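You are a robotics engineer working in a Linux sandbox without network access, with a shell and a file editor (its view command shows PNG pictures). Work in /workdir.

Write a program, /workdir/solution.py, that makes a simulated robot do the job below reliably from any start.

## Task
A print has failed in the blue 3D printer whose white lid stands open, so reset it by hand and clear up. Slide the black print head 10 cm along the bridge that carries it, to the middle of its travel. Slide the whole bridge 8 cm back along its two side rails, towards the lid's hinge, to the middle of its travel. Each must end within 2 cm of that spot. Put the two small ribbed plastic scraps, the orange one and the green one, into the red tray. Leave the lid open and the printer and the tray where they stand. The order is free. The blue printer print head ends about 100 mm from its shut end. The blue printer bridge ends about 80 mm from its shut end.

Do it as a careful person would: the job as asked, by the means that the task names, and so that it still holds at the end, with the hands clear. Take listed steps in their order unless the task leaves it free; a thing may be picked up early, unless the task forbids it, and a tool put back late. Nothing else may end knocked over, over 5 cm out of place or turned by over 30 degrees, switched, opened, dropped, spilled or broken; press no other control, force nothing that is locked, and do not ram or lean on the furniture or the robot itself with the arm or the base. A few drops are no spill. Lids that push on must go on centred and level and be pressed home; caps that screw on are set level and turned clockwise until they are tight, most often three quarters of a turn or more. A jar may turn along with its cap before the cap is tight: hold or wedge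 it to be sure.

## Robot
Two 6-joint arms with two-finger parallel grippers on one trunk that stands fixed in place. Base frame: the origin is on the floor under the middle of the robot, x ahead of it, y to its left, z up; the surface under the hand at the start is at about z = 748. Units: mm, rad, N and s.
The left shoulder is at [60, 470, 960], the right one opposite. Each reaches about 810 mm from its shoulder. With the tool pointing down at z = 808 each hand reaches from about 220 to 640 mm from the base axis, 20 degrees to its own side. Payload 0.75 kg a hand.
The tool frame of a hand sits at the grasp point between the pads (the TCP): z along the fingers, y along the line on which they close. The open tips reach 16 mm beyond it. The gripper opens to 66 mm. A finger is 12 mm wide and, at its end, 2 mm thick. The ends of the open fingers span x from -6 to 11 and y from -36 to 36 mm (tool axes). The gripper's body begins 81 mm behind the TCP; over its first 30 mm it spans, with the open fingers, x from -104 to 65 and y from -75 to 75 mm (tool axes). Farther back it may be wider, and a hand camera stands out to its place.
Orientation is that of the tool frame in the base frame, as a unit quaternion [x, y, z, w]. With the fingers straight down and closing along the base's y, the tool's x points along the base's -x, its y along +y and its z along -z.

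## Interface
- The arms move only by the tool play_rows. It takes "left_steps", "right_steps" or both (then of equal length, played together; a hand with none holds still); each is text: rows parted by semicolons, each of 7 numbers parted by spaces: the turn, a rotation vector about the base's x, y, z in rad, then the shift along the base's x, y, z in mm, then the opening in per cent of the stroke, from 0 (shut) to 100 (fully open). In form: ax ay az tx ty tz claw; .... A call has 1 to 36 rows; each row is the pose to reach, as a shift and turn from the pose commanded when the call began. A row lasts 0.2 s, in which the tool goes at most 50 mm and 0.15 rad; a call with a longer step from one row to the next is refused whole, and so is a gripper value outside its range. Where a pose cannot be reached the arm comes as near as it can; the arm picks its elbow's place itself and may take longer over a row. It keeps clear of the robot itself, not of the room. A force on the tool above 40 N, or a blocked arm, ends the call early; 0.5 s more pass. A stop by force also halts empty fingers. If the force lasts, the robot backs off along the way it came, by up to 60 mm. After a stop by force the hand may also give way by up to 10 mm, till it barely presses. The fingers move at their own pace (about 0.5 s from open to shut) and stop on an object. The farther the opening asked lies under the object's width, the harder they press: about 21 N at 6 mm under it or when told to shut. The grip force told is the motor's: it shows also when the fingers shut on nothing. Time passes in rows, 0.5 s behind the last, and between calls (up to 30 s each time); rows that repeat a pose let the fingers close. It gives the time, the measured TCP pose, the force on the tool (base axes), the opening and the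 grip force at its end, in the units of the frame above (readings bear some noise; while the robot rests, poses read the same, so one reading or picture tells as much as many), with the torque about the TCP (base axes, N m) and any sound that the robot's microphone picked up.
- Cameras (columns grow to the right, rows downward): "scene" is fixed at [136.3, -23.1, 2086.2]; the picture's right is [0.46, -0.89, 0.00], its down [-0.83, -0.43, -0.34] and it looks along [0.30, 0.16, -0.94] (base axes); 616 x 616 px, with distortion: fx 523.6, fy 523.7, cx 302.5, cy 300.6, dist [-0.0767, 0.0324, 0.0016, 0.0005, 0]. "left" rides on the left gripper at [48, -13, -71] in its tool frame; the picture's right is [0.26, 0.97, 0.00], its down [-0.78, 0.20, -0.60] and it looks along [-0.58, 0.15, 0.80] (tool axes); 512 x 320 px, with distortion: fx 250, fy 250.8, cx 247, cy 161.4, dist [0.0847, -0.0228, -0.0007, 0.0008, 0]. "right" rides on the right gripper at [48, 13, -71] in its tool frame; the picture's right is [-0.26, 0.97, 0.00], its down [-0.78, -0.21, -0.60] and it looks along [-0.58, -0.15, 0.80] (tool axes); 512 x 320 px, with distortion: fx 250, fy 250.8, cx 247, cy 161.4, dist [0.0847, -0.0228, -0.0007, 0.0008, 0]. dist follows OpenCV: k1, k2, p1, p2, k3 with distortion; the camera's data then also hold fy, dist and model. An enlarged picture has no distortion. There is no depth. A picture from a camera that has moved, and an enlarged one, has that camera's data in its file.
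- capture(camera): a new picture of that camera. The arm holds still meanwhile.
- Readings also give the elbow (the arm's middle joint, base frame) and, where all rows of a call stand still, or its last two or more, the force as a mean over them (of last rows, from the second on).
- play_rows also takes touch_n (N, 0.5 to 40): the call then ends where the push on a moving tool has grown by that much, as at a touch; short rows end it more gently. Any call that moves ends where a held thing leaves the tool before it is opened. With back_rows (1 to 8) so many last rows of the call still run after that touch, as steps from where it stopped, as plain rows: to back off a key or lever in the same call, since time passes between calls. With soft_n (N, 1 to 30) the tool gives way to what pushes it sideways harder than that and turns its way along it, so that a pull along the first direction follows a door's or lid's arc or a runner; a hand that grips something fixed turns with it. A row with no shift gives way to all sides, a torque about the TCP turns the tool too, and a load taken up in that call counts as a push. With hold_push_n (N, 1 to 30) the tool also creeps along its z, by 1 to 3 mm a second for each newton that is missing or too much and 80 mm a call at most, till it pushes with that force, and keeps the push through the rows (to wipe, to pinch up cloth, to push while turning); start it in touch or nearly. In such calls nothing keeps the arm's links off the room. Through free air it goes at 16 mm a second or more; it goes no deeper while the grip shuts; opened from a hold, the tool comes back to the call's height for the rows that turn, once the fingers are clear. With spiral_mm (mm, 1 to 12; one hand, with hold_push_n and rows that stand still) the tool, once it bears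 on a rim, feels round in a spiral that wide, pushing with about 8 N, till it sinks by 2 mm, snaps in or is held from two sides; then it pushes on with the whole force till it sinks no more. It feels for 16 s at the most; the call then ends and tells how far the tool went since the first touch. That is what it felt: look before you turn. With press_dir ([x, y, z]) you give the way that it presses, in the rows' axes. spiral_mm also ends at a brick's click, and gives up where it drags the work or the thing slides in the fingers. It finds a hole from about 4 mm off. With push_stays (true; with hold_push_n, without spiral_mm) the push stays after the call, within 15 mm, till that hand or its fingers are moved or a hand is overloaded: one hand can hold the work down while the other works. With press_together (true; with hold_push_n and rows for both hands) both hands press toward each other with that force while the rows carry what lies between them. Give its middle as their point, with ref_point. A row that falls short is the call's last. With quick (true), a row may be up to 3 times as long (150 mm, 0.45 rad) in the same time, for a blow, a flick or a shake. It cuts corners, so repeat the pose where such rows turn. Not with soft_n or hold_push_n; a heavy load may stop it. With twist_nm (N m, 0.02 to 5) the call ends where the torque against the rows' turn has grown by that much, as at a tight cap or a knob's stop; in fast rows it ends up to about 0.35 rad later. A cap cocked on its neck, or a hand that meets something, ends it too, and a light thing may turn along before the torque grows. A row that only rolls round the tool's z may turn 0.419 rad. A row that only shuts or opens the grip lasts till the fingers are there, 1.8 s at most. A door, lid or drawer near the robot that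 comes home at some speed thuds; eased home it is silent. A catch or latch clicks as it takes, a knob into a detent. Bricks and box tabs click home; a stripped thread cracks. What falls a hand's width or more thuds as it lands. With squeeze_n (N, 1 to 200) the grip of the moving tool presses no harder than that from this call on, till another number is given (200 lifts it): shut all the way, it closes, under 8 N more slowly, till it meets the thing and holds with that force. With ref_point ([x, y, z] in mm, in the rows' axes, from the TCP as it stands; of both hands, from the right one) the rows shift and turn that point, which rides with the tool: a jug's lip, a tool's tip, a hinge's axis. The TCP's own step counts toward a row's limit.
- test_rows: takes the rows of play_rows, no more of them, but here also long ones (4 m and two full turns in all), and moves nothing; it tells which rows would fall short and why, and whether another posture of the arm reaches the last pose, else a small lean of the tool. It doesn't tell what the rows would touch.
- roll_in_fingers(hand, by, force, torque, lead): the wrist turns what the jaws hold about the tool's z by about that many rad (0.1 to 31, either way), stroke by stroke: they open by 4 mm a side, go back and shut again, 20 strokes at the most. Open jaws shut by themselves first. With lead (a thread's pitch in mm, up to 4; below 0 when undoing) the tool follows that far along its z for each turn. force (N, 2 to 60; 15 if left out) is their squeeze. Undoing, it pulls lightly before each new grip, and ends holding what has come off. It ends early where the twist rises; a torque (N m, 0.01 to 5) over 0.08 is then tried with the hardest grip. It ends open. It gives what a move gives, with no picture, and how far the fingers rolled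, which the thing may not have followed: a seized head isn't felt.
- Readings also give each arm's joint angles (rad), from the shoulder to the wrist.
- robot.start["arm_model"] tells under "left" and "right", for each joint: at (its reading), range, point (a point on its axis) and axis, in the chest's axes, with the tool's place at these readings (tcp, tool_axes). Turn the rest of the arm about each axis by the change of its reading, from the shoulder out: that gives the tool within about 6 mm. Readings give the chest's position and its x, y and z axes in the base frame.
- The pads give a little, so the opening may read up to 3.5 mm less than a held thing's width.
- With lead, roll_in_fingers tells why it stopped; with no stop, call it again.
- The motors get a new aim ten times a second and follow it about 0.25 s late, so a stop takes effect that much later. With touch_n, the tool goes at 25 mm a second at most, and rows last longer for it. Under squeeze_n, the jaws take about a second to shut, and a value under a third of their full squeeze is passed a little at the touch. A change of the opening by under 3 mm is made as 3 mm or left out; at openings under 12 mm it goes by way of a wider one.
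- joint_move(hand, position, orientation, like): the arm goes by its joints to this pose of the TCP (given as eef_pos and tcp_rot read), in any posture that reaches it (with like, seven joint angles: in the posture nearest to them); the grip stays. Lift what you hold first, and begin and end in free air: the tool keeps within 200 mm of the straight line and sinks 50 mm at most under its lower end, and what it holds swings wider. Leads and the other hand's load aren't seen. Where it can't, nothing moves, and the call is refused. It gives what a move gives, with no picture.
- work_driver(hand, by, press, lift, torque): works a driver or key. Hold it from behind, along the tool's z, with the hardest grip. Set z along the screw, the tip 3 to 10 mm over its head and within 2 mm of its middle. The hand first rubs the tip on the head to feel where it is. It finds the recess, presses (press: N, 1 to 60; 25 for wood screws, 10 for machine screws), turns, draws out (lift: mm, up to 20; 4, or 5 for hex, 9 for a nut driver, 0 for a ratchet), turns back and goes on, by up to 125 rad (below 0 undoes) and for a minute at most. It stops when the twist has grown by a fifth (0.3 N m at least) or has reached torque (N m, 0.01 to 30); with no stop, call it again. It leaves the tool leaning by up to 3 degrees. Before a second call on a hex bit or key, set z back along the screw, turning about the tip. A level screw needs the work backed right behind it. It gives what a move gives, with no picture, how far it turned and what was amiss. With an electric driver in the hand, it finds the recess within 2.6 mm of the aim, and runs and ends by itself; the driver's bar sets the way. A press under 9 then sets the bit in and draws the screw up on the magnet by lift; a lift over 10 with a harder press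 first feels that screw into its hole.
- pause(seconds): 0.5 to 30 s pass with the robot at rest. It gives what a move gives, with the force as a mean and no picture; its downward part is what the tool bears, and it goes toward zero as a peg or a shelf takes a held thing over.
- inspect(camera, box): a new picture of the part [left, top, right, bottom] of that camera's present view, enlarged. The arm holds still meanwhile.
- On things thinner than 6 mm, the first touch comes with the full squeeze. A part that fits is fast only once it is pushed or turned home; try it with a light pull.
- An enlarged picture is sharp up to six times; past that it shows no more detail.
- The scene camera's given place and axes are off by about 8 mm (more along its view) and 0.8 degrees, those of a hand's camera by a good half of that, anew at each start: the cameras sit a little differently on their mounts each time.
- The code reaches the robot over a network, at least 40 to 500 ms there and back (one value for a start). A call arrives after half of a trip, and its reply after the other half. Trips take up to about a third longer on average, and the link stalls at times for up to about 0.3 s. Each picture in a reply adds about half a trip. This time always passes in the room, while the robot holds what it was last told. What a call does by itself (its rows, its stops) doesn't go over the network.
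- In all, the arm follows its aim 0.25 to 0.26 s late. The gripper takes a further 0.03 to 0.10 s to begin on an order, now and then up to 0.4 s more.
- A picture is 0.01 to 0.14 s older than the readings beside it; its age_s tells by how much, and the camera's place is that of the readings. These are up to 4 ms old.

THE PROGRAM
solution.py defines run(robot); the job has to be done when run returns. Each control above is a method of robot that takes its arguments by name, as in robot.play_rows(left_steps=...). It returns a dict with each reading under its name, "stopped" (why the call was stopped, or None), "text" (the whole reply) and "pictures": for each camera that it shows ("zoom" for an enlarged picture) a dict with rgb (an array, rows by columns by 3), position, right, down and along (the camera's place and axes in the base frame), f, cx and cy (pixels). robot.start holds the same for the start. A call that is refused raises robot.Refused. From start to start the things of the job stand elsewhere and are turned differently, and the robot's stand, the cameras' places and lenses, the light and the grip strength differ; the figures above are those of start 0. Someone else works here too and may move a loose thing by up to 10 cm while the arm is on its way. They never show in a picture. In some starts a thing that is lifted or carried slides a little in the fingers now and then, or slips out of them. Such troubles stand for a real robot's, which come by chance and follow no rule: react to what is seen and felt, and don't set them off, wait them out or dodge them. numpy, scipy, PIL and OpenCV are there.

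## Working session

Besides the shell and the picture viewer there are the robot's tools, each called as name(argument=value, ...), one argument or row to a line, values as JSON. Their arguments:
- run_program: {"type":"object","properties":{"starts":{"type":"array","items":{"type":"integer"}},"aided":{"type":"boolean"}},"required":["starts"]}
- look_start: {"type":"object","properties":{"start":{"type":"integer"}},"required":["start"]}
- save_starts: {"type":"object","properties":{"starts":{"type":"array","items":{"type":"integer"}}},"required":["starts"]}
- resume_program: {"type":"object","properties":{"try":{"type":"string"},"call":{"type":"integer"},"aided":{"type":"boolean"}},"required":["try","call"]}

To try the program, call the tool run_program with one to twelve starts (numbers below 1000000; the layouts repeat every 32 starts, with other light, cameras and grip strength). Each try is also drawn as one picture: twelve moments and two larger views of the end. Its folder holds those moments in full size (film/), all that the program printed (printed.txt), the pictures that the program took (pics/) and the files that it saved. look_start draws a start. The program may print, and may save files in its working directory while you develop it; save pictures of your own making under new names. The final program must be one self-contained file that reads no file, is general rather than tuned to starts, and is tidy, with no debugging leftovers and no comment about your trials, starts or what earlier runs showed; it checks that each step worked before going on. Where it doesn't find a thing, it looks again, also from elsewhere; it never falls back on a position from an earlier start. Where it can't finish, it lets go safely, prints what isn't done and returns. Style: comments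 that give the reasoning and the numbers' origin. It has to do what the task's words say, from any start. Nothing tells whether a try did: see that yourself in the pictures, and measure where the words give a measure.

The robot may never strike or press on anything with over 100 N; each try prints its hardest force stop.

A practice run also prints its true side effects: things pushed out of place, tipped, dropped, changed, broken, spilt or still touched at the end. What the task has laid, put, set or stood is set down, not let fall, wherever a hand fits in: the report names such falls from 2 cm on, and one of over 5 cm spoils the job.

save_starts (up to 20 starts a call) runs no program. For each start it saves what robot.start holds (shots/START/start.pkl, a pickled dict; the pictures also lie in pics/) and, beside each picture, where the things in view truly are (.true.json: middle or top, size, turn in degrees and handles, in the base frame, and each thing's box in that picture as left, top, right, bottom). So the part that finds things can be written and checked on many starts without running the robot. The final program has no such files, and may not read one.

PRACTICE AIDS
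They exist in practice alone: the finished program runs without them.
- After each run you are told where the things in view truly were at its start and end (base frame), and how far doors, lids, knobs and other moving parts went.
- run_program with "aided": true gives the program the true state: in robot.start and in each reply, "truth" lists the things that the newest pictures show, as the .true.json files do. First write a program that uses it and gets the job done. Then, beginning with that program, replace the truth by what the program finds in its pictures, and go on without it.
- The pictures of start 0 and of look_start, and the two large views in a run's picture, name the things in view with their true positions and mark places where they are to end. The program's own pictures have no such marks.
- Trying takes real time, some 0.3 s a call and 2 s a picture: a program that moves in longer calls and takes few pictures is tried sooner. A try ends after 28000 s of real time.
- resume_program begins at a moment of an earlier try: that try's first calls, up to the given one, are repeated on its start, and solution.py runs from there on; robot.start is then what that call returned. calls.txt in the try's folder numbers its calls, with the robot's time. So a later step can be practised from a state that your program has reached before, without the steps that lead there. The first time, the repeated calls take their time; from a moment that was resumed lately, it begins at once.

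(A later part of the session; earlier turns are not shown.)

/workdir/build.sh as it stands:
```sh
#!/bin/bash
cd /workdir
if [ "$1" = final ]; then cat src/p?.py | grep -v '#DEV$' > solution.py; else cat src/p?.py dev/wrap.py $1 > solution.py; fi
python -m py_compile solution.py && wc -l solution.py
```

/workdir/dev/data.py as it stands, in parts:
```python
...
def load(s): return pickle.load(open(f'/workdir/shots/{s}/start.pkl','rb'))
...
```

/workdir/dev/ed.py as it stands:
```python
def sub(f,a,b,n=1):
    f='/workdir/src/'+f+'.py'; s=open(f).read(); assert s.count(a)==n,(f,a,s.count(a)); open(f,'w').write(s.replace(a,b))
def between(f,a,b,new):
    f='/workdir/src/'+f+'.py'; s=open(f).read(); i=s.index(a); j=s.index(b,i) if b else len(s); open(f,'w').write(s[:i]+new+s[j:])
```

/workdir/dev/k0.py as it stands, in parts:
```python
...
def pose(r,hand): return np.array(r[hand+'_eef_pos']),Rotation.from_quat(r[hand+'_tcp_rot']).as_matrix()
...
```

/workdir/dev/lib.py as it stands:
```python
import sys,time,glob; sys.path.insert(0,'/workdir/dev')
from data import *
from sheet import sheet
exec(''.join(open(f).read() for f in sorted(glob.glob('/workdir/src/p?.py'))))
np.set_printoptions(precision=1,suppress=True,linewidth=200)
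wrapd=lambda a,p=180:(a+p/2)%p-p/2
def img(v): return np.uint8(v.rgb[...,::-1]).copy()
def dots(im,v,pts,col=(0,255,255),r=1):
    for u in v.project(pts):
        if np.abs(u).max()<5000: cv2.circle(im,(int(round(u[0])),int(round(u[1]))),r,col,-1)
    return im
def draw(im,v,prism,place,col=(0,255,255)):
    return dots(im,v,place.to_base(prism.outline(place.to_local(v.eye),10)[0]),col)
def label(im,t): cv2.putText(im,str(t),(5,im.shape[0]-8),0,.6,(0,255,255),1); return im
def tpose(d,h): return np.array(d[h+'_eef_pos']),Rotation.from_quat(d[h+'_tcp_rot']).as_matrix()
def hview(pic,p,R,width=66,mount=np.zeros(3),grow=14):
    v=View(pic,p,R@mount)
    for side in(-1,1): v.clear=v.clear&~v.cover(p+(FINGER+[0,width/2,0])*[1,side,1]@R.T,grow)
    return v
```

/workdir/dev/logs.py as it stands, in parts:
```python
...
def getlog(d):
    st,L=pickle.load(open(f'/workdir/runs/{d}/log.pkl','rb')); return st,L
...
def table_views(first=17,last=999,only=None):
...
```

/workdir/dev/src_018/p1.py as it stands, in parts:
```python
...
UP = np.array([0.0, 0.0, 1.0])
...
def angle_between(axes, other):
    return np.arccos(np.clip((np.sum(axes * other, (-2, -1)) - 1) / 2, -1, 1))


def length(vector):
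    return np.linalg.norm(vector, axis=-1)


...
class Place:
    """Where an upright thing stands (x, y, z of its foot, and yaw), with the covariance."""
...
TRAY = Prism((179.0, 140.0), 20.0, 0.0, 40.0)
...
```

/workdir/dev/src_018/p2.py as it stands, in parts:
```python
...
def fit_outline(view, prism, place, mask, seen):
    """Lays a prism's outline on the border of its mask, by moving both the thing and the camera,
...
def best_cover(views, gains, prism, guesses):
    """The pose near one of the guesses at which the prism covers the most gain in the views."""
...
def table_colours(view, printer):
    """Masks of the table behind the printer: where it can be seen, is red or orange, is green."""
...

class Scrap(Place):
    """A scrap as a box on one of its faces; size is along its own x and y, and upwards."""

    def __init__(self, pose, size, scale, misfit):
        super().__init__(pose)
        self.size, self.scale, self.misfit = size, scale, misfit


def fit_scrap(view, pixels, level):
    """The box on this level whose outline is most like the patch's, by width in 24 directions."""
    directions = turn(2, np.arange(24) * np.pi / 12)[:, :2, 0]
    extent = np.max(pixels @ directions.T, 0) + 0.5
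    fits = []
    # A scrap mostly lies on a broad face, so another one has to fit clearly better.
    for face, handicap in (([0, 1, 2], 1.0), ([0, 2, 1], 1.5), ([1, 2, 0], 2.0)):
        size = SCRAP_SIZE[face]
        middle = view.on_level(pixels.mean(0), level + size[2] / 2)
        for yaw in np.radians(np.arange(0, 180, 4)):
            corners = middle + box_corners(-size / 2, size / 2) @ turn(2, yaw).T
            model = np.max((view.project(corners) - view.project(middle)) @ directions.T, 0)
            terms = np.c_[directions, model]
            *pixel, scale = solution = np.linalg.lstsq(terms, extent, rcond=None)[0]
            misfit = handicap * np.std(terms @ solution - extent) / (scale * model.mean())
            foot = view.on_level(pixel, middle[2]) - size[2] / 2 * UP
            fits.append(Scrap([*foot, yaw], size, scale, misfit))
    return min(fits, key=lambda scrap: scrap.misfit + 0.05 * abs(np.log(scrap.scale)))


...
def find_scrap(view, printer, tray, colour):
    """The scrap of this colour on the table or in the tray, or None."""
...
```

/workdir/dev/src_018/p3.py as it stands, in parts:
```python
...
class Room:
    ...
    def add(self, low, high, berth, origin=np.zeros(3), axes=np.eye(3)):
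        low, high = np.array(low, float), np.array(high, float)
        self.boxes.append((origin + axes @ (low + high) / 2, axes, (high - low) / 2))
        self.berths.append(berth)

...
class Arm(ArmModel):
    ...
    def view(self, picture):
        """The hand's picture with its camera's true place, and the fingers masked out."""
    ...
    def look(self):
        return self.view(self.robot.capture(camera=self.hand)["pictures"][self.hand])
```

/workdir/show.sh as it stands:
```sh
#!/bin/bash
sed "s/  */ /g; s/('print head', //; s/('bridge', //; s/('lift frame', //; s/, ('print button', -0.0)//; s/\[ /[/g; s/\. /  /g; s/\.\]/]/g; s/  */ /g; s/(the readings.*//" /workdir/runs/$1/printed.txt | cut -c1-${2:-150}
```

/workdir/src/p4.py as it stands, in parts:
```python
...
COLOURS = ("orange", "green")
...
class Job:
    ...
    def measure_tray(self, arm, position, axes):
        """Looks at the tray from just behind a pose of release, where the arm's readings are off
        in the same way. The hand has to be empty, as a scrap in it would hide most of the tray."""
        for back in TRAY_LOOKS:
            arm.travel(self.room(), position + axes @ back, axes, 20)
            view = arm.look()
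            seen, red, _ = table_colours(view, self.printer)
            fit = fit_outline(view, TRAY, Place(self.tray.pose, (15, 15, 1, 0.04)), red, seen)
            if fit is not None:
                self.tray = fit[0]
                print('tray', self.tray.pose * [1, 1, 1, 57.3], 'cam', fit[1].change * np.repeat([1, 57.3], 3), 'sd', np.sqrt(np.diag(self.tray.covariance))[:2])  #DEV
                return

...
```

```bash
cd /workdir && ./show.sh 019_start308 140 | grep -vE "^(printer|gantry|HEAD|width)" | tail -n +150 | grep -vE "park|measure_t|release|^tray|^green" | head -90; cd dev; python logs.py 019_start308:10,12,13,17,21,24; python - <<'E'
from logs import *
st,L=getlog('019_start308')
for k in (10,12,13,14,17,18,21,22):
    print(k,[(x['name'],x['centre'],x.get('size'),x.get('turn')) for x in L[k]['truth'] if 'scrap' in x['name'] or 'tray' in x['name']])
E
```

```text
orange [471.7 114.1 754 164 ] [32 22 15] scale 0.84 misfit 0.044
grasp left cost 1.10 [2.4 0.3 44 12.3 0 66 ]
grasp right cost 2.34 [3.9 -0.1 35 -12.8 0 66 ]
 #120 pic26 right 
grasp right cost 2.57 [3.6 -6.9 35.8 -11.9 0 66 ]
 #121 r pick to [419 39 863] err [2.8 3.1 -2.5] way ++---- lead [6 -4 -15 -19 1 13] F [-10 -16 2] w 65.9 bend 1.15
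 #122 pic27 right 
orange [490.5 134.6 754 60 ] [32 22 15] scale 1.19 misfit 0.070 mount [-1.1 1.3 -2.4]
grasp right cost inf [2.5 -7.9 -25.1 -16.6 4.4 63 ]
Setback: the orange scrap is out of this hand's reach
 #124 pic28 scene 
orange [471.8 114.4 754 164 ] [32 22 15] scale 0.85 misfit 0.049
grasp left cost 1.11 [2.4 0.2 44.9 12.7 -0 66 ]
grasp right cost 2.81 [3.8 0 36.9 -9.3 0 66 ]
 #126 pic29 right 
grasp right cost 3.02 [3.8 -17.2 37.3 -10 -0 66 ]
 #127 r pick to [408 46 860] err [0.9 -1.1 -0.3] way ++---+ lead [0 5 -33 0 4 -6] F [-10 -16 3] w 65.9 bend 1.17
 #128 pic30 right 
orange [490.7 133.3 754 148 ] [32 22 15] scale 1.09 misfit 0.093 mount [-0.5 1.2 -2.6]
grasp right cost inf [2.5 -7.9 -25.1 -16.6 4.4 63 ]
Setback: the orange scrap is out of this hand's reach
 #130 pic31 scene 
orange [471.9 114.3 754 164 ] [32 22 15] scale 0.84 misfit 0.044
grasp left cost 1.11 [2.9 0.1 44.8 12.8 -0 66 ]
grasp right cost 2.95 [3.1 15.8 48 -14.8 0.1 66 ]
 #132 pic32 right 
grasp right cost 3.29 [3.7 -0 34.8 -15.9 -0 66 ]
 #133 r pick to [422 37 865] err [2 1.4 -2.4] way ++--+- lead [6 0 -25 -28 17 19] F [-12 -18 1] w 65.9 bend 1.16
 #134 pic33 right 
orange [489.9 135 754 64 ] [32 22 15] scale 1.17 misfit 0.068 mount [-1.2 1 -2.5]
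grasp right cost inf [2.5 -7.9 -25.1 -16.6 4.4 63 ]
Setback: the orange scrap is out of this hand's reach
 #136 pic34 scene 
orange [471.4 114.1 754 164 ] [32 22 15] scale 0.84 misfit 0.044
grasp left cost 1.10 [2.3 0.1 45.4 12 0 66 ]
grasp right cost 3.14 [4 16.6 49.9 -15.9 -0 66 ]
 #138 l settle to [424 -10 840] err [0.6 1 -6.8] way +----- lead [4 -39 -27 -7 4 6] F [-1 1 -8] w 65.9 bend 1.07
 #139 pic35 left [89.6), 84.0), 1.7)]
grasp left cost 1.15 [2.3 0.9 44.9 11.2 -0 66 ]
 #140 l pick to [368 126 847] err [4.4 -4.6 5.7] way --+++- lead [-2 -39 3 -4 1 8] F [6 -11 -8] w 65.9 bend 1.80
 #141 pic36 left [89.6), 84.0), 1.7)]
orange [513.4 122.3 754 172 ] [32 22 15] scale 1.12 misfit 0.063 mount [2.2 -0.3 1.6]
grasp left cost 1.83 [2.8 2.2 57 7.9 -0 49.3]
 #142 l pick to [465 122 801] err [-0.6 4.5 1.8] way ++-++- lead [-2 4 -26 -16 4 15] F [-8 11 7] w 65.9 bend 1.62
 #143 pic37 left [89.6), 84.0), 1.7)]
orange [526.1 117.5 754 164 ] [32 15 22] scale 1.29 misfit 0.067 mount [2.7 -0.4 0.1]
grasp left cost 2.32 [2.2 9.5 57.3 7.4 -5.3 57 ]
 #145 l settle to [490 123 792] err [-1.4 -0.7 -0.8] way ++-+-+ lead [1 3 -28 -19 -2 23] F [-8 10 8] w 56.9 bend 1.54
 #146 l settle to [515 118 782] err [-0.4 -1.2 -0.9] way ++---+ lead [2 0 -26 -20 -2 21] F [-10 11 7] w 56.9 bend 1.44
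 #147 l lower to [515 118 779] err [0.9 -1.3 1.2] way ++-++- lead [2 -1 -20 -15 1 19] F [-7 8 8] w 56.9 bend 1.43
 #148 l lower to [515 118 776] err [1.2 -1.3 3.7] way -+++-- lead [1 4 -11 -18 -2 20] F [0 2 7] w 57.2 bend 1.43
 #149 l lower to [515 118 773] err [1.2 -1.4 6.4] way -+++-- lead [1 9 -12 -14 -5 17] F [-2 4 9] w 56.9 bend 1.43
 #152 l settle to [516 117 826] err [0.5 -1.4 -1.3] way +-+--+ lead [3 -40 -6 -14 -2 13] F [9 -13 -10] w 14.8 bend 1.45
 #153 pic38 scene 
 #154 l set_down to [519 -6 831] err [-1.5 -0.1 2.9] way -+--++ lead [1 5 -37 -20 14 21] F [-14 21 4] w 14.4 bend 0.78
 #155 l settle to [518 -6 817] err [1.4 -0.7 2.7] way ++-+-- lead [3 8 -35 -15 11 15] F [-6 9 5] w 14.4 bend 0.77
 #156 l settle to [519 -6 802] err [1.3 -1.6 7.1] way -+-+-- lead [-1 14 -23 -7 2 2] F [-14 20 9] w 14.4 bend 0.75
 #157 l settle to [519 -6 802] err [2.4 -1.9 6.1] way -+++-- lead [-1 19 -7 -21 6 13] F [1 1 10] w 14.4 bend 0.76
 #158 l settle to [519 -6 802] err [-2.8 3.5 -12.4] way +++-++ lead [2 4 -11 -22 10 26] F [2 -2 3] w 14.0 bend 0.77
 #159 l lower to [519 -6 799] err [-2.6 2 -9.3] way +--+-+ lead [3 -39 -32 -16 7 20] F [10 -16 -9] w 14.0 bend 0.77
 #160 l lower to [519 -6 796] err [-2 2.5 -5.9] way +--++- lead [3 -31 -35 -23 12 28] F [12 -18 -8] w 14.0 bend 0.78
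 #161 l lower to [519 -6 793] err [-2.1 1.3 -3.2] way ++---+ lead [3 -14 -36 -20 10 27] F [-1 0 0] w 14.0 bend 0.78
 #163 l settle to [519 -6 831] err [-2.9 3.1 -13.1] way +---++ lead [3 -47 -24 -10 5 16] F [0 2 -8] w 30.2 bend 0.77
 #164 l settle to [519 -6 831] err [0.9 -1.5 3 ] way +--+-- lead [4 -41 -25 -11 3 13] F [7 -9 -7] w 30.2 bend 0.77
 #165 l set_down to [485 -2 867] err [0.9 -0.1 0.8] way --+++- lead [-1 -42 -10 -8 11 5] F [13 -20 -5] w 30.2 bend 0.92
 #169 pic39 scene 
orange [498.5 -17 758 176 ] [32 22 15] scale 0.84 misfit 0.057
grasp left cost 0.18 [2.2 -0.1 6.1 0.1 -0 66 ]
grasp right cost 0.18 [2.9 -0 5.1 -0.1 0 66 ]
 #171 pic40 right 
grasp right cost 0.49 [2.5 0.1 14.9 0.2 -0 66 ]
 #172 r pick to [289 -3 883] err [-3 0.3 0.8] way ++-+++ lead [0 5 -24 16 5 -3] F [-7 -20 0] w 65.9 bend 1.04
 #173 pic41 right 
grasp right cost 0.78 [3.8 -0.1 -3.9 0 0 66 ]
 #174 r pick to [347 -9 822] err [-3 0.5 0 ] way -+-++- lead [-9 10 -32 16 11 -13] F [-13 -21 0] w 65.9 bend 0.87
 #175 pic42 right 
grasp right cost 0.48 [2.6 0 -12.9 0.3 -0 65.9]
 #176 r pick to [363 -19 820] err [1.7 0.3 -1.2] way -+-++- lead [-8 4 -27 21 13 -10] F [-17 -20 0] w 65.9 bend 0.82
 #177 pic43 right 
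grasp right cost 0.44 [2.2 -0.1 -16 0.8 -0 66 ]
 #178 r settle to [360 -16 799] err [-0.7 -0.3 0.6] way -+-++- lead [-8 9 -34 18 16 -15] F [-18 -20 2] w 65.9 bend 0.78
 #179 r settle to [354 -13 779] err [1.2 0.6 1.8] way ++++-- lead [0 17 -28 10 14 -12] F [4 4 4] w 65.9 bend 0.80
 #180 r lower to [354 -13 776] err [-0.1 0.1 -2.7] way ++--++ lead [-2 9 -36 11 17 -8] F [-16 -21 3] w 65.9 bend 0.79
 #181 r lower to [354 -13 773] err [-0.5 0.6 0.4] way --++-- lead [-8 -1 -23 13 8 -8] F [-16 -19 1] w 65.9 bend 0.79
 #182 r lower to [354 -13 770] err [-0.2 0.3 1.8] way -+++-+ lead [-6 10 -23 13 7 -7] F [-10 -12 7] w 65.9 bend 0.79
 #183 r lower to [354 -13 767] err [-0 0.4 4.8] way -+++-- lead [-4 22 -23 9 2 -14] F [-3 -5 13] w 65.9 bend 0.79
 #186 r settle to [356 -11 823] err [-0.8 -1.5 -7.9] way +---++ lead [0 -37 -26 8 8 -7] F [-3 -3 -8] w 19.4 bend 0.73
 #187 r settle to [356 -11 823] err [0.9 1.5 1.1] way +-++-- lead [-1 -39 -7 15 0 -9] F [19 24 -3] w 19.4 bend 0.74
 #188 pic44 scene 
 #189 r set_down to [568 -37 834] err [-0.6 -1.6 2 ] way -+-+-- lead [-2 5 -32 0 4 -1] F [-20 -16 2] w 19.4 bend 0.75
10 [('support scrap', [450.0, 130.0, 764.0], [30.0, 21.0, 16.0], None), ('reject tray', [568.0, -15.0, 776.0], [179.0, 140.0, 40.0], None), ('support scrap', [348.0, -13.0, 764.0], [30.0, 21.0, 16.0], None)]
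12 [('support scrap', [450.0, 130.0, 764.0], [30.0, 21.0, 16.0], None), ('reject tray', [568.0, -15.0, 776.0], [179.0, 140.0, 40.0], None), ('support scrap', [348.0, -13.0, 764.0], [30.0, 21.0, 16.0], None)]
13 [('support scrap', [450.0, 130.0, 764.0], [30.0, 21.0, 16.0], None), ('reject tray', [568.0, -15.0, 776.0], [179.0, 140.0, 40.0], None), ('support scrap', [348.0, -13.0, 764.0], [30.0, 21.0, 16.0], None)]
14 [('support scrap', [459.0, 127.0, 764.0], [30.0, 21.0, 16.0], None), ('reject tray', [568.0, -15.0, 776.0], [179.0, 140.0, 40.0], None), ('support scrap', [348.0, -13.0, 764.0], [30.0, 21.0, 16.0], None)]
17 [('support scrap', [459.0, 127.0, 764.0], [30.0, 21.0, 16.0], None), ('reject tray', [568.0, -15.0, 776.0], [179.0, 140.0, 40.0], None), ('support scrap', [348.0, -13.0, 764.0], [30.0, 21.0, 16.0], None)]
18 [('support scrap', [469.0, 123.0, 764.0], [30.0, 21.0, 16.0], None), ('reject tray', [568.0, -15.0, 776.0], [179.0, 140.0, 40.0], None), ('support scrap', [348.0, -13.0, 764.0], [30.0, 21.0, 16.0], None)]
21 [('support scrap', [469.0, 123.0, 764.0], [30.0, 21.0, 16.0], None), ('reject tray', [568.0, -15.0, 776.0], [179.0, 140.0, 40.0], None), ('support scrap', [348.0, -13.0, 764.0], [30.0, 21.0, 16.0], None)]
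22 [('support scrap', [481.0, 116.0, 764.0], [30.0, 21.0, 16.0], None), ('reject tray', [568.0, -15.0, 776.0], [179.0, 140.0, 40.0], None), ('support scrap', [348.0, -13.0, 764.0], [30.0, 21.0, 16.0], None)]
```

View /workdir/view/a.png

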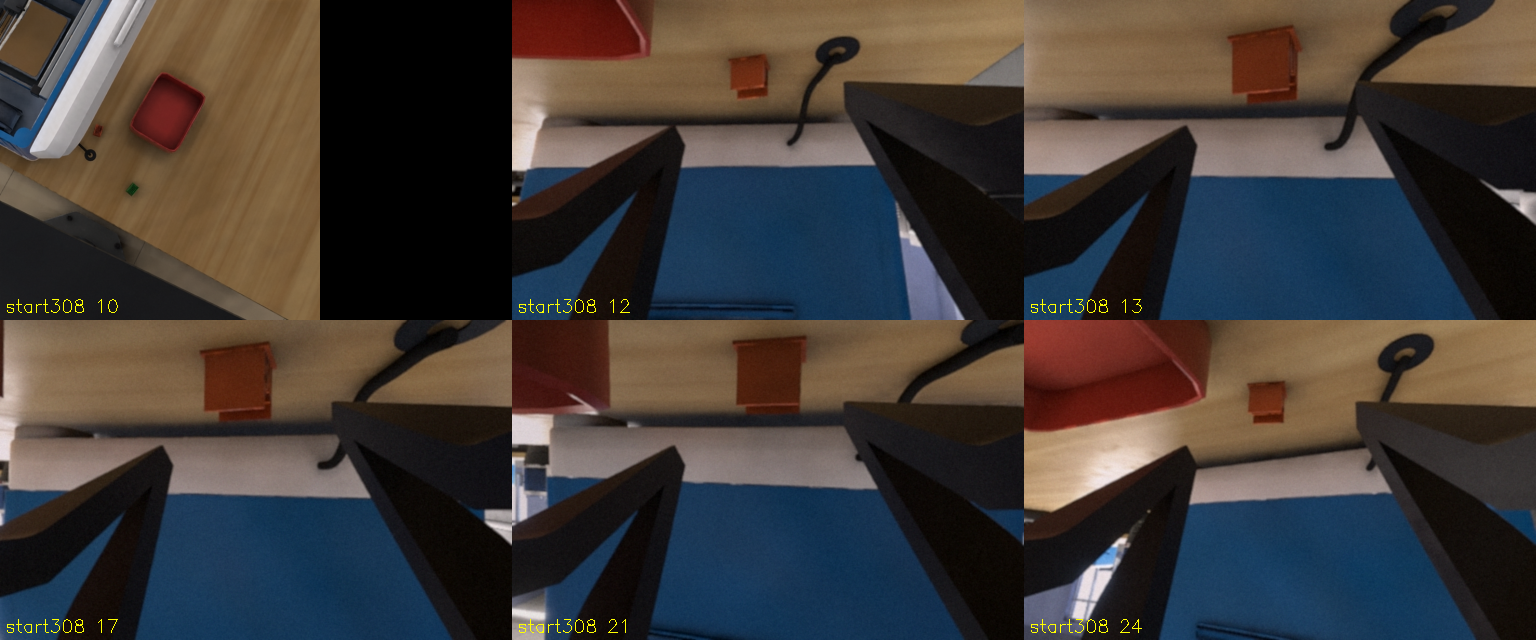

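```bash
cd /workdir/dev && cat > t_size.py <<'E'
from logs import *
import sys
R=[]
for e in table_views(int(sys.argv[1])):
    if 'pick' not in e['by']: continue
    v=e['view']
    for c in COLOURS:
        s=find_scrap(v,e['P'],e['T'],c)
        if s is None or not e['scraps']: continue
        T=[x for x in e['truth'] if 'scrap' in x['name']]
        t=min(T,key=lambda x:length(np.array(x['centre'])-s.foot)); tc=np.array(t['centre'])
        if length(tc-s.foot)>60 or length(tc-e['p'])>150: continue
        loc=(tc-e['p'])@e['R']
        if abs(loc[1])>30: continue
        mid=s.foot+s.size[2]/2*UP
        d=length(mid-v.eye); dt=length(tc-v.eye); el=np.degrees(np.arcsin((v.eye[2]-mid[2])/d))
        R.append((el,d,dt,s.scale,s.scale*dt/d,max(t['size'])/32,s.misfit,v.eye[2]-mid[2],int(e['d'][:3]),int(e['d'].split('start')[1]),e['k'],c=='green'))
R=np.array(R); np.save('size.npy',R)
np.set_printoptions(precision=2,suppress=True)
for near in (0,1):
  for lo,hi in((0,25),(25,35),(35,45),(45,55),(55,65),(65,90)):
    m=(R[:,0]>=lo)&(R[:,0]<hi)&((R[:,2]<170)==near)
    if m.sum(): print('near' if near else 'far',lo,hi,m.sum(),'scale %.2f+-%.2f'%(R[m,3].mean(),R[m,3].std()),'s0 %.2f+-%.2f'%(R[m,4].mean(),R[m,4].std()),'s0/size %.2f+-%.2f'%((R[m,4]/R[m,5]).mean(),(R[m,4]/R[m,5]).std()),'d-dt %.1f+-%.1f'%((R[m,1]-R[m,2]).mean(),(R[m,1]-R[m,2]).std()))
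print('size',R[:,5].min(),R[:,5].max(),R[:,5].std())
E
python t_size.py 17; cat t_tray.py
```

```text
far 0 25 13 scale 1.12+-0.06 s0 1.07+-0.06 s0/size 1.11+-0.08 d-dt 10.2+-7.8
far 25 35 10 scale 1.15+-0.10 s0 1.07+-0.07 s0/size 1.12+-0.07 d-dt 15.1+-5.8
far 35 45 15 scale 1.00+-0.12 s0 0.98+-0.11 s0/size 0.95+-0.10 d-dt 3.9+-6.8
far 45 55 19 scale 0.97+-0.08 s0 0.95+-0.08 s0/size 0.93+-0.08 d-dt 2.8+-4.2
far 55 65 16 scale 0.90+-0.08 s0 0.90+-0.08 s0/size 0.91+-0.07 d-dt -0.4+-4.3
far 65 90 9 scale 0.96+-0.06 s0 0.96+-0.06 s0/size 0.96+-0.04 d-dt 1.7+-1.5
near 0 25 9 scale 1.24+-0.12 s0 1.10+-0.10 s0/size 1.12+-0.12 d-dt 16.9+-11.7
near 25 35 3 scale 1.05+-0.15 s0 0.99+-0.16 s0/size 0.94+-0.17 d-dt 9.8+-3.4
near 35 45 11 scale 1.08+-0.08 s0 1.03+-0.07 s0/size 0.99+-0.07 d-dt 5.7+-3.7
near 45 55 20 scale 1.05+-0.07 s0 1.01+-0.05 s0/size 1.00+-0.04 d-dt 3.9+-3.6
near 55 65 17 scale 1.00+-0.06 s0 0.99+-0.07 s0/size 0.99+-0.05 d-dt 1.6+-3.1
near 65 90 16 scale 0.97+-0.06 s0 0.95+-0.06 s0/size 0.96+-0.04 d-dt 2.0+-1.4
size 0.9375 1.0625 0.05385016092694501
from logs import *
ims=[]
for e in table_views(int(sys.argv[1])):
    if 'measure_tray' not in e['by'] or e['cam']=='scene': continue
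    v,P,T=e['view'],e['P'],e['T']; seen,red,_=table_colours(v,P)
    fit=fit_outline(v, TRAY, Place(T.pose, (15, 15, 1, 0.04)), red, seen)
    im=np.uint8(255*(img(v)/255)**.7); im[~seen]//=2; draw(im,v,TRAY,T,(255,0,0))
    if fit: draw(im,fit[1],TRAY,fit[0])
    ims.append(label(im[:200,60:460],f"{e['d']} {e['k']}"))
sheet(ims[:24],4)
```

```bash
cd /workdir/dev && python - <<'E'
import numpy as np
R=np.load('size.npy'); np.set_printoptions(precision=2,suppress=True,linewidth=200)
el,d,dt,sc=R[:,:4].T; H=R[:,7]
for sg in (0.06,0.08,0.1,0.13):
    w=25/(25+(sg*H)**2); d2=d/sc**w
    e0=(d-dt)*np.cos(np.radians(el)); e1=(d2-dt)*np.cos(np.radians(el))
    print(sg,[ '%.1f->%.1f'%(np.sqrt(np.mean(e0[m]**2)),np.sqrt(np.mean(e1[m]**2))) for m in ((el<35)&(dt<170),(el>=35)&(dt<170),(el<35)&(dt>=170),(el>=35)&(dt>=170))])
w=25/(25+(.08*H)**2); d2=d/sc**w
m=(el<35)&(dt<170)
print(np.c_[R[m][:,[8,9,10,0,3]],(d-dt)[m],(d2-dt)[m]])
E
python t_tray.py 19
```

```text
0.06 ['17.7->10.6', '3.1->2.5', '12.8->7.3', '3.8->4.5']
0.08 ['17.7->8.8', '3.1->2.4', '12.8->7.7', '3.8->3.9']
0.1 ['17.7->8.2', '3.1->2.4', '12.8->8.6', '3.8->3.7']
0.13 ['17.7->8.8', '3.1->2.6', '12.8->9.8', '3.8->3.7']
[[ 18.   244.    12.    16.5    1.25  21.7    0.06]
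 [ 18.   264.    20.    23.25   1.28   5.78 -12.39]
 [ 18.   264.    21.    25.67   1.26   5.03 -10.52]
 [ 18.   271.    12.    20.03   0.99   2.49   3.72]
 [ 18.   271.    13.    20.48   1.09  10.13   2.99]
 [ 19.   296.    19.    24.68   1.28   7.45  -9.84]
 [ 19.   308.    13.    21.44   1.33  20.23  -2.11]
 [ 19.   308.    17.    20.98   1.35  20.84  -2.82]
 [ 19.   308.    21.    19.36   1.35  20.5   -4.15]
 [ 19.   308.    37.    11.46   1.29  43.41  14.94]
 [ 19.   319.    16.    31.06   0.99  12.09  12.72]
 [ 19.   319.    17.    30.09   0.91  12.42  18.39]]
```

View /workdir/view/a.png

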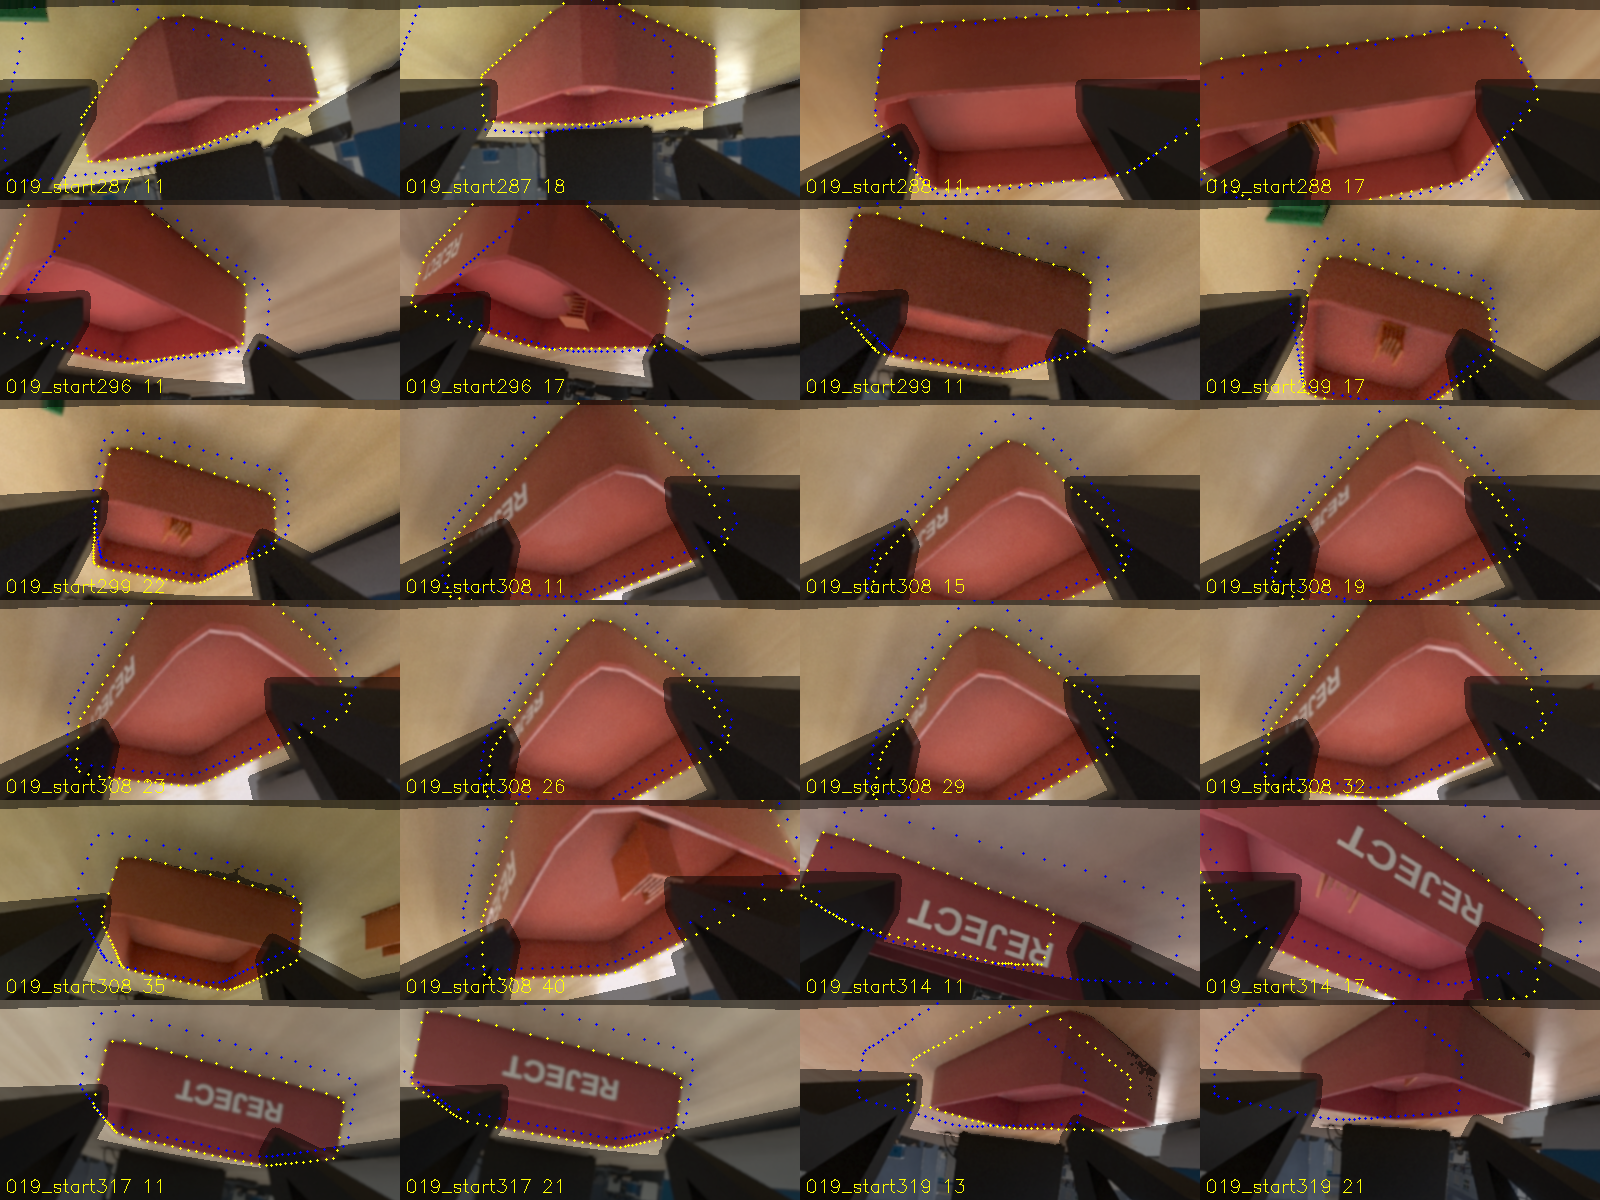

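```bash
cd /workdir/dev && cat ed.py && python - <<'E'
import json,glob
S={}
for f in glob.glob('/workdir/shots/*/pics/*scene.true.json'):
    j=json.load(open(f)); j=j if isinstance(j,list) else j.get('things',j)
    for x in j: S.setdefault(x['name'],set()).add(tuple(x.get('size') or ()))
for k,v in S.items(): print(k,sorted(v)[:3],sorted(v)[-3:],len(v))
E
cd ..; ./show.sh 019_start296 140 | grep -vE "^(printer|gantry|HEAD|width)" | sed -n '/pic10/,$p' | grep -vE "park|^grasp" | head -80
```

```text
def sub(f,a,b,n=1):
    f='/workdir/src/'+f+'.py'; s=open(f).read(); assert s.count(a)==n,(f,a,s.count(a)); open(f,'w').write(s.replace(a,b))
def between(f,a,b,new):
    f='/workdir/src/'+f+'.py'; s=open(f).read(); i=s.index(a); j=s.index(b,i) if b else len(s); open(f,'w').write(s[:i]+new+s[j:])
blue printer print head [()] [()] 1
blue printer bridge [()] [()] 1
support scrap [(30.0, 20.0, 14.0), (30.0, 20.0, 16.0), (30.0, 21.0, 14.0)] [(34.0, 24.0, 15.0), (34.0, 24.0, 16.0), (35.0, 24.0, 16.0)] 19
reject tray [(179.0, 140.0, 40.0)] [(179.0, 140.0, 40.0)] 1
blue printer door [()] [()] 1
blue printer power switch [()] [()] 1
filament spool [(160.0, 158.0, 46.0)] [(160.0, 158.0, 46.0)] 1
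blue printer lift frame [()] [()] 1
blue printer lid [()] [()] 1
blue printer stop button [()] [()] 1
blue printer load button [()] [()] 1
blue printer level button [()] [()] 1
blue printer print button [()] [()] 1
build plate [(170.0, 162.0, 20.0)] [(170.0, 162.0, 20.0)] 1
blue printer [(440.0, 320.0, 360.0)] [(440.0, 320.0, 360.0)] 1
 #57 pic10 scene 
tray [668.5 131.3 755.9 163.9]
orange [408.6 151.1 757.9 128 ] [32 22 15] scale 0.93 misfit 0.042
green [504.4 -38.7 757.9 80 ] [32 22 15] scale 0.88 misfit 0.022
release left cost 3.59 [38 15 25.1 47.7 44.4 2.4] bend 0.63 [34 32 38 106 11 55 9 109]
 #58 l measure_t to [543 103 844] err [2.2 12.6 -9.8] way ++-+-- lead [9 -17 12 15 -35 -22] F [-12 12 3] w 66.0 bend 0.95
 #59 pic11 left [104.2), 85.0), 1.4)]
tray [666.4 111.4 755.9 164.6] cam [0.2 2.2 -0.8 -1.1 1.3 0.7] sd [4.8 6 ]
 #60 l pick to [357 110 879] err [4.5 0.4 1.7] way --+-+- lead [0 -52 30 0 -24 -16] F [9 -14 -4] w 66.0 bend 1.30
 #61 pic12 left [104.2), 85.0), 1.4)]
orange [411 133.3 757.9 128 ] [32 22 15] scale 1.05 misfit 0.055 mount [2 5.9 4 ]
 #62 l pick to [409 131 826] err [-1.5 2.4 1.3] way ++---+ lead [9 -4 -1 -18 -25 15] F [-10 10 1] w 66.0 bend 1.29
 #63 pic13 left [104.2), 85.0), 1.4)]
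orange [409.8 138.6 757.9 132 ] [32 22 15] scale 1.03 misfit 0.048 mount [2.2 6.4 4 ]
 #64 l settle to [409 137 806] err [-0.3 -0.7 -0.7] way +++--- lead [8 -9 17 -10 -32 2] F [-3 3 5] w 66.0 bend 1.28
 #65 l settle to [412 140 784] err [1.6 -0.2 1.1] way ++++-- lead [7 -8 20 -7 -33 1] F [2 -2 4] w 66.0 bend 1.30
 #66 l lower to [412 140 781] err [0.5 -0.5 0.2] way -++--- lead [3 -8 21 -5 -30 3] F [1 -1 4] w 66.0 bend 1.30
 #67 l lower to [412 140 778] err [0.8 -0.3 0.1] way -+++-+ lead [2 -9 21 -6 -29 8] F [2 -2 3] w 66.0 bend 1.30
 #68 l lower to [412 140 775] err [0.1 -0.8 0.7] way -+++-+ lead [3 -6 20 -7 -33 7] F [2 -1 5] w 66.0 bend 1.31
 #69 l lower to [412 140 772] err [0.2 -0.8 2.3] way ++++-- lead [4 -4 20 -6 -35 5] F [-1 1 9] w 65.3 bend 1.31
 #70 l lower to [412 140 769] err [0.6 -1.1 4.9] way ++++-- lead [4 1 19 -6 -37 0] F [2 -3 15] w 64.6 bend 1.31
 #73 l settle to [412 139 821] err [0.4 -0.8 -2.7] way ----++ lead [2 -51 11 -9 -22 11] F [1 0 -8] w 31.8 bend 1.28
 #74 pic14 scene 
release left cost 2.85 [34.1 -20.1 7.8 49.5 46.9 19.5] bend 0.57 [21 29 48 103 9 16 11 100]
 #75 l set_down to [635 137 834] err [-1.2 -1.3 -0.8] way ++-+-+ lead [8 -11 3 0 -25 2] F [-18 16 4] w 31.7 bend 0.58
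 #76 l settle to [634 137 820] err [1.1 -1.5 -1.1] way -+-+-- lead [5 -16 13 6 -22 -10] F [-21 18 3] w 31.7 bend 0.57
 #77 l settle to [635 137 805] err [-1 1.7 -0.2] way ++++-- lead [7 -8 8 4 -17 -6] F [2 -4 4] w 31.7 bend 0.59
 #78 l lower to [635 137 802] err [2.2 0.4 0.4] way -+-++- lead [2 -21 25 5 -29 -13] F [-19 19 5] w 31.7 bend 0.54
 #79 l lower to [635 137 799] err [1.3 -0.4 -0.5] way --++-- lead [4 -51 25 5 -26 -10] F [18 -17 -5] w 31.7 bend 0.55
 #80 l lower to [635 137 796] err [1.8 -1 3 ] way +-++-- lead [8 -45 24 2 -24 -5] F [12 -11 -5] w 31.7 bend 0.55
 #81 l lower to [635 137 793] err [2.8 -1.5 8 ] way ++++-- lead [8 -32 25 4 -26 -12] F [-16 15 3] w 31.7 bend 0.55
 #84 l settle to [635 137 834] err [0.4 1.7 -6.3] way +-+-++ lead [8 -58 19 -7 -17 0] F [21 -19 -7] w 47.8 bend 0.57
 #85 l set_down to [600 125 869] err [0.1 -1 0.1] way --+-+- lead [4 -64 32 0 -24 -11] F [19 -17 -5] w 47.8 bend 0.72
 #89 pic15 scene 
tray [668.5 131.2 756 163.9]
orange [670.5 170.9 761.9 36 ] [32 22 15] scale 1.02 misfit 0.046
green [504.5 -38.7 757.9 80 ] [32 22 15] scale 0.88 misfit 0.023
 #90 pic16 scene 
tray [668.6 131.3 755.9 163.9]
orange [670.7 171.1 761.9 36 ] [32 22 15] scale 1.02 misfit 0.043
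green [504.8 -38.6 757.9 80 ] [32 22 15] scale 0.88 misfit 0.011
release left cost 3.58 [37 16.1 26.2 47.2 46.5 -0.5] bend 0.65 [36 34 38 104 10 56 10 33]
 #91 l measure_t to [542 101 842] err [6.2 21.6 -15.8] way ++-+-- lead [4 -9 7 16 -28 -23] F [-11 13 4] w 65.8 bend 0.98
 #92 l settle to [542 101 842] err [0.1 -2 -4.7] way ---+-- lead [2 -58 26 10 -28 -17] F [14 -17 -6] w 65.8 bend 0.98
 #93 pic17 left [104.2), 85.0), 1.4)]
tray [664.2 113.7 756 163.5] cam [0.5 2 -0.5 -0.4 1.2 2.8] sd [4.8 6 ]
 #94 l pick to [407 -20 851] err [0.4 0.9 2.4] way -----+ lead [1 -51 10 -2 -24 1] F [6 -15 -7] w 65.8 bend 1.14
 #95 pic18 left [104.2), 85.0), 1.4)]
green [503.6 -67.5 757.9 72 ] [32 22 15] scale 1.08 misfit 0.073 mount [1.6 6.3 4.3]
 #96 l pick to [466 -54 812] err [-2.4 1.9 1.3] way ++---+ lead [7 -4 -9 -9 -22 8] F [-10 16 3] w 65.8 bend 0.90
 #97 pic19 left [104.2), 85.0), 1.4)]
green [508.7 -64 757.9 164 ] [32 22 15] scale 1.28 misfit 0.064 mount [1.9 6.2 3.9]
 #98 l settle to [484 -57 799] err [0.7 -1 0.8] way ++--++ lead [7 -8 2 0 -22 -4] F [-11 19 5] w 65.8 bend 0.76
 #99 l settle to [505 -62 784] err [0.3 -1.7 -0.2] way ++--++ lead [8 -17 20 9 -30 -16] F [-13 21 5] w 65.8 bend 0.60
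 #100 l lower to [505 -62 781] err [0.4 -0.6 -0.6] way +-++-- lead [9 -29 35 11 -37 -16] F [4 -9 1] w 65.8 bend 0.61
 #101 l lower to [505 -62 778] err [0.2 -0.6 0.9] way ++++-+ lead [11 -14 25 -6 -33 -8] F [3 -10 6] w 66.0 bend 0.62
 #102 l lower to [505 -62 775] err [0.6 -1.1 4.2] way ++--++ lead [9 -11 21 1 -33 -15] F [-15 22 9] w 66.0 bend 0.61
 #105 l settle to [506 -64 827] err [0.3 0.3 -8.9] way +---++ lead [10 -71 31 -1 -33 -12] F [0 0 -8] w 30.4 bend 0.59
 #106 l settle to [506 -64 827] err [1.3 -0.4 0.9] way +-+--+ lead [8 -74 48 0 -40 -11] F [15 -26 -7] w 30.4 bend 0.59
 #107 pic20 scene 
release left cost 3.07 [37.9 10.6 14.1 42.7 35.2 2.8] bend 0.51 [26 23 41 106 10 41 8 37]
 #108 l set_down to [622 114 830] err [1.3 -0.7 7.3] way ++--++ lead [9 -33 47 -2 -44 -9] F [-21 19 1] w 30.4 bend 0.49
 #109 l settle to [622 114 830] err [-1.6 0.2 -5.6] way +++--+ lead [10 -31 37 -3 -37 -1] F [6 -6 2] w 30.4 bend 0.52
 #110 l settle to [621 114 814] err [2.3 0.3 5.8] way ++-+-- lead [7 -20 20 3 -29 -9] F [-19 17 3] w 30.4 bend 0.52
 #111 l settle to [622 114 803] err [-0.1 -1.5 2.3] way -+-+-- lead [6 -20 28 1 -35 -8] F [-20 17 4] w 30.4 bend 0.50
 #112 l lower to [622 114 800] err [-1.9 0 -2.6] way +++--- lead [13 -19 28 -4 -31 -3] F [-23 18 5] w 30.4 bend 0.52
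 #113 l lower to [622 114 797] err [0.1 -2.8 3.8] way ++---+ lead [13 -18 32 -2 -37 -7] F [-26 21 5] w 30.4 bend 0.50
 #114 l lower to [622 114 794] err [-2.4 -1 -1 ] way ++++-- lead [14 -14 25 -1 -29 -5] F [-20 15 5] w 30.4 bend 0.52
 #115 l lower to [622 114 791] err [-1.7 -1.3 2.9] way ++--++ lead [14 -11 18 -6 -27 -2] F [-10 7 5] w 30.4 bend 0.52
 #117 l settle to [622 114 830] err [-1.8 2.9 -9.5] way +---++ lead [9 -63 17 -9 -27 4] F [0 0 -7] w 46.4 bend 0.51
 #118 l set_down to [594 108 871] err [2 -0.4 1.8] way --+++- lead [4 -66 43 -2 -32 -4] F [20 -18 -4] w 46.4 bend 0.65
 #122 pic21 scene 
tray [669.4 131.4 755.9 163.9]
orange [671.4 171 761.9 36 ] [32 22 15] scale 1.02 misfit 0.042
green [604.6 121.3 761.9 124 ] [32 22 15] scale 0.84 misfit 0.041
 #123 pic22 scene 
tray [669.3 131.4 755.9 163.9]
orange [671 171.1 761.9 36 ] [32 22 15] scale 1.01 misfit 0.046
green [604.6 121.3 761.9 124 ] [32 22 15] scale 0.85 misfit 0.041
calls 123 pics 23 t 170.7 cpu 13
```

```bash
cd /workdir/dev && cp -r ../src src_019 && python - <<'E'
from ed import *
sub('p2','''    return min(fits, key=lambda scrap: scrap.misfit + 0.05 * abs(np.log(scrap.scale)))
''','''    scrap = min(fits, key=lambda fit: fit.misfit + 0.05 * abs(np.log(fit.scale)))
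    # The level is good to 5 mm, which tells little about the distance in a flat view. So the
    # apparent size, good to a tenth, has its share in it.
    share = 5 ** 2 / (5 ** 2 + (0.1 * (view.eye[2] - level)) ** 2)
    scrap.pose[:2] = (view.eye + (scrap.foot - view.eye) / scrap.scale ** share)[:2]
    return scrap
''')
sub('p2','''class Scrap(Place):''','''def refit_tray(view, printer, tray):
    """Like find_tray, for a near view of a tray whose place is roughly known."""
    seen, red, _ = table_colours(view, printer)
    red = cv2.morphologyEx(np.uint8(red), cv2.MORPH_CLOSE, np.ones((15, 15))) > 0   # its lettering
    x, y = best_cover([view], [2.0 * red - seen], TRAY, [tray.pose])[:2]
    return fit_outline(view, TRAY, Place([x, y, *tray.pose[2:]], (15, 15, 1, 0.04)), red, seen)


class Scrap(Place):''')
between('p4','''            view = arm.look()
            seen, red, _ = table_colours''','''                print('tray', self.tray.pose * [1, 1, 1, 57.3], 'cam\'''','''            fit = refit_tray(arm.look(), self.printer, self.tray)
            if fit is not None:
                for scrap in self.scraps.values():      # they were seen with the same error
                    scrap.pose[:2] += (fit[0].foot - self.tray.foot)[:2]
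                self.tray = fit[0]
''')
sub('p4','TRAY_LOOKS = (30, 0, -90), (40, 0, -160) ','TRAY_LOOKS = (30, 0, -120), (40, 0, -180)')
sub('p4','''        failed = [axes for foot, axes in self.failed_grasps if length(foot - scrap.foot) < 25]
''','''        failed = [axes for foot, axes in arm.failed_grasps if length(foot - scrap.foot) < 45]
''')
sub('p4','''                    + sum(np.maximum(0, 0.6 - angle_between(axes, other)) for other in failed))''',
'''                    + sum(np.maximum(0.6, 1.2 - angle_between(axes, other)) for other in failed))''')
sub('p4','self.failed_grasps.append(','arm.failed_grasps.append(')
sub('p4','self.failed_grasps.pop(','arm.failed_grasps.pop(')
sub('p4','self.tray, self.scraps, self.failed_grasps = None, {}, []','self.tray, self.scraps = None, {}')
sub('p3','''        self.mount, self.brightest = np.zeros(3), 0.0
''','''        self.mount, self.brightest = np.zeros(3), 0.0
        self.failed_grasps = []
''')
E
cd .. && ./build.sh && cd dev && head -20 lib.py && sed -i 's/fit=fit_outline(v, TRAY, Place(T.pose, (15, 15, 1, 0.04)), red, seen)/fit=refit_tray(v,P,T); print(e["d"],e["k"],T.pose[:2],fit and fit[0].pose[:2],[x["centre"][:2] for x in e["truth"] or [] if "tray" in x["name"]])/' t_tray.py && python t_tray.py 19
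```

```text
1309 solution.py
import sys,time,glob; sys.path.insert(0,'/workdir/dev')
from data import *
from sheet import sheet
exec(''.join(open(f).read() for f in sorted(glob.glob('/workdir/src/p?.py'))))
np.set_printoptions(precision=1,suppress=True,linewidth=200)
wrapd=lambda a,p=180:(a+p/2)%p-p/2
def img(v): return np.uint8(v.rgb[...,::-1]).copy()
def dots(im,v,pts,col=(0,255,255),r=1):
    for u in v.project(pts):
        if np.abs(u).max()<5000: cv2.circle(im,(int(round(u[0])),int(round(u[1]))),r,col,-1)
    return im
def draw(im,v,prism,place,col=(0,255,255)):
    return dots(im,v,place.to_base(prism.outline(place.to_local(v.eye),10)[0]),col)
def label(im,t): cv2.putText(im,str(t),(5,im.shape[0]-8),0,.6,(0,255,255),1); return im
def tpose(d,h): return np.array(d[h+'_eef_pos']),Rotation.from_quat(d[h+'_tcp_rot']).as_matrix()
def hview(pic,p,R,width=66,mount=np.zeros(3),grow=14):
    v=View(pic,p,R@mount)
    for side in(-1,1): v.clear=v.clear&~v.cover(p+(FINGER+[0,width/2,0])*[1,side,1]@R.T,grow)
    return v
019_start287 11 [628.5  85.9] [656.  129.6] [[649.0, 103.0]]
019_start287 18 [629.   80.6] [658.7 126.5] [[650.0, 98.0]]
019_start288 11 [569.3 -58.4] [570.3 -58.4] [[566.0, -50.0]]
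019_start288 17 [571.7 -58.3] [569.9 -56. ] [[567.0, -48.0]]
019_start296 11 [668.5 131.3] [665.  109.9] [[669.0, 126.0]]
019_start296 17 [668.6 131.3] [664.3 109.8] [[669.0, 126.0]]
019_start299 11 [719.3 221. ] [727.4 217.9] [[729.0, 235.0]]
019_start299 17 [721.3 219.4] [733.2 224.4] [[731.0, 234.0]]
019_start299 22 [720.9 219.3] [734.  221.2] [[731.0, 234.0]]
019_start308 11 [559.6 -19.4] [569.7 -13.2] [[568.0, -15.0]]
019_start308 15 [559.2 -19.5] [570.1 -14.7] [[568.0, -15.0]]
019_start308 19 [558.9 -19.4] [569.  -13.5] [[568.0, -15.0]]
019_start308 23 [559.3 -20.2] [568.7 -13.9] [[568.0, -15.0]]
019_start308 26 [559.2 -19.9] [568.4 -13.6] [[568.0, -15.0]]
019_start308 29 [559.1 -19.8] [569.3 -13.5] [[568.0, -15.0]]
019_start308 32 [559.3 -19.3] [569.2 -13.3] [[568.0, -15.0]]
019_start308 35 [558.9 -19.9] [574.3 -10.3] [[568.0, -15.0]]
019_start308 40 [543.2 -16.9] [552.8  -9.2] [[553.0, -12.0]]
019_start314 11 [660.6 200.6] [712.  180.5] [[669.0, 202.0]]
019_start314 17 [660.8 200.3] [675.1 196.2] [[669.0, 202.0]]
019_start317 11 [640.  115.8] [657.8 119.4] [[650.0, 116.0]]
019_start317 21 [639.1 111.9] [657.3 116.1] [[649.0, 112.0]]
019_start319 13 [659.   73.6] [662.1 131. ] [[649.0, 103.0]]
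019_start319 21 [655.  69.] [661.9 125.7] [[651.0, 99.0]]
019_start319 22 [655.  69.] [659.  127.6] [[651.0, 99.0]]
```

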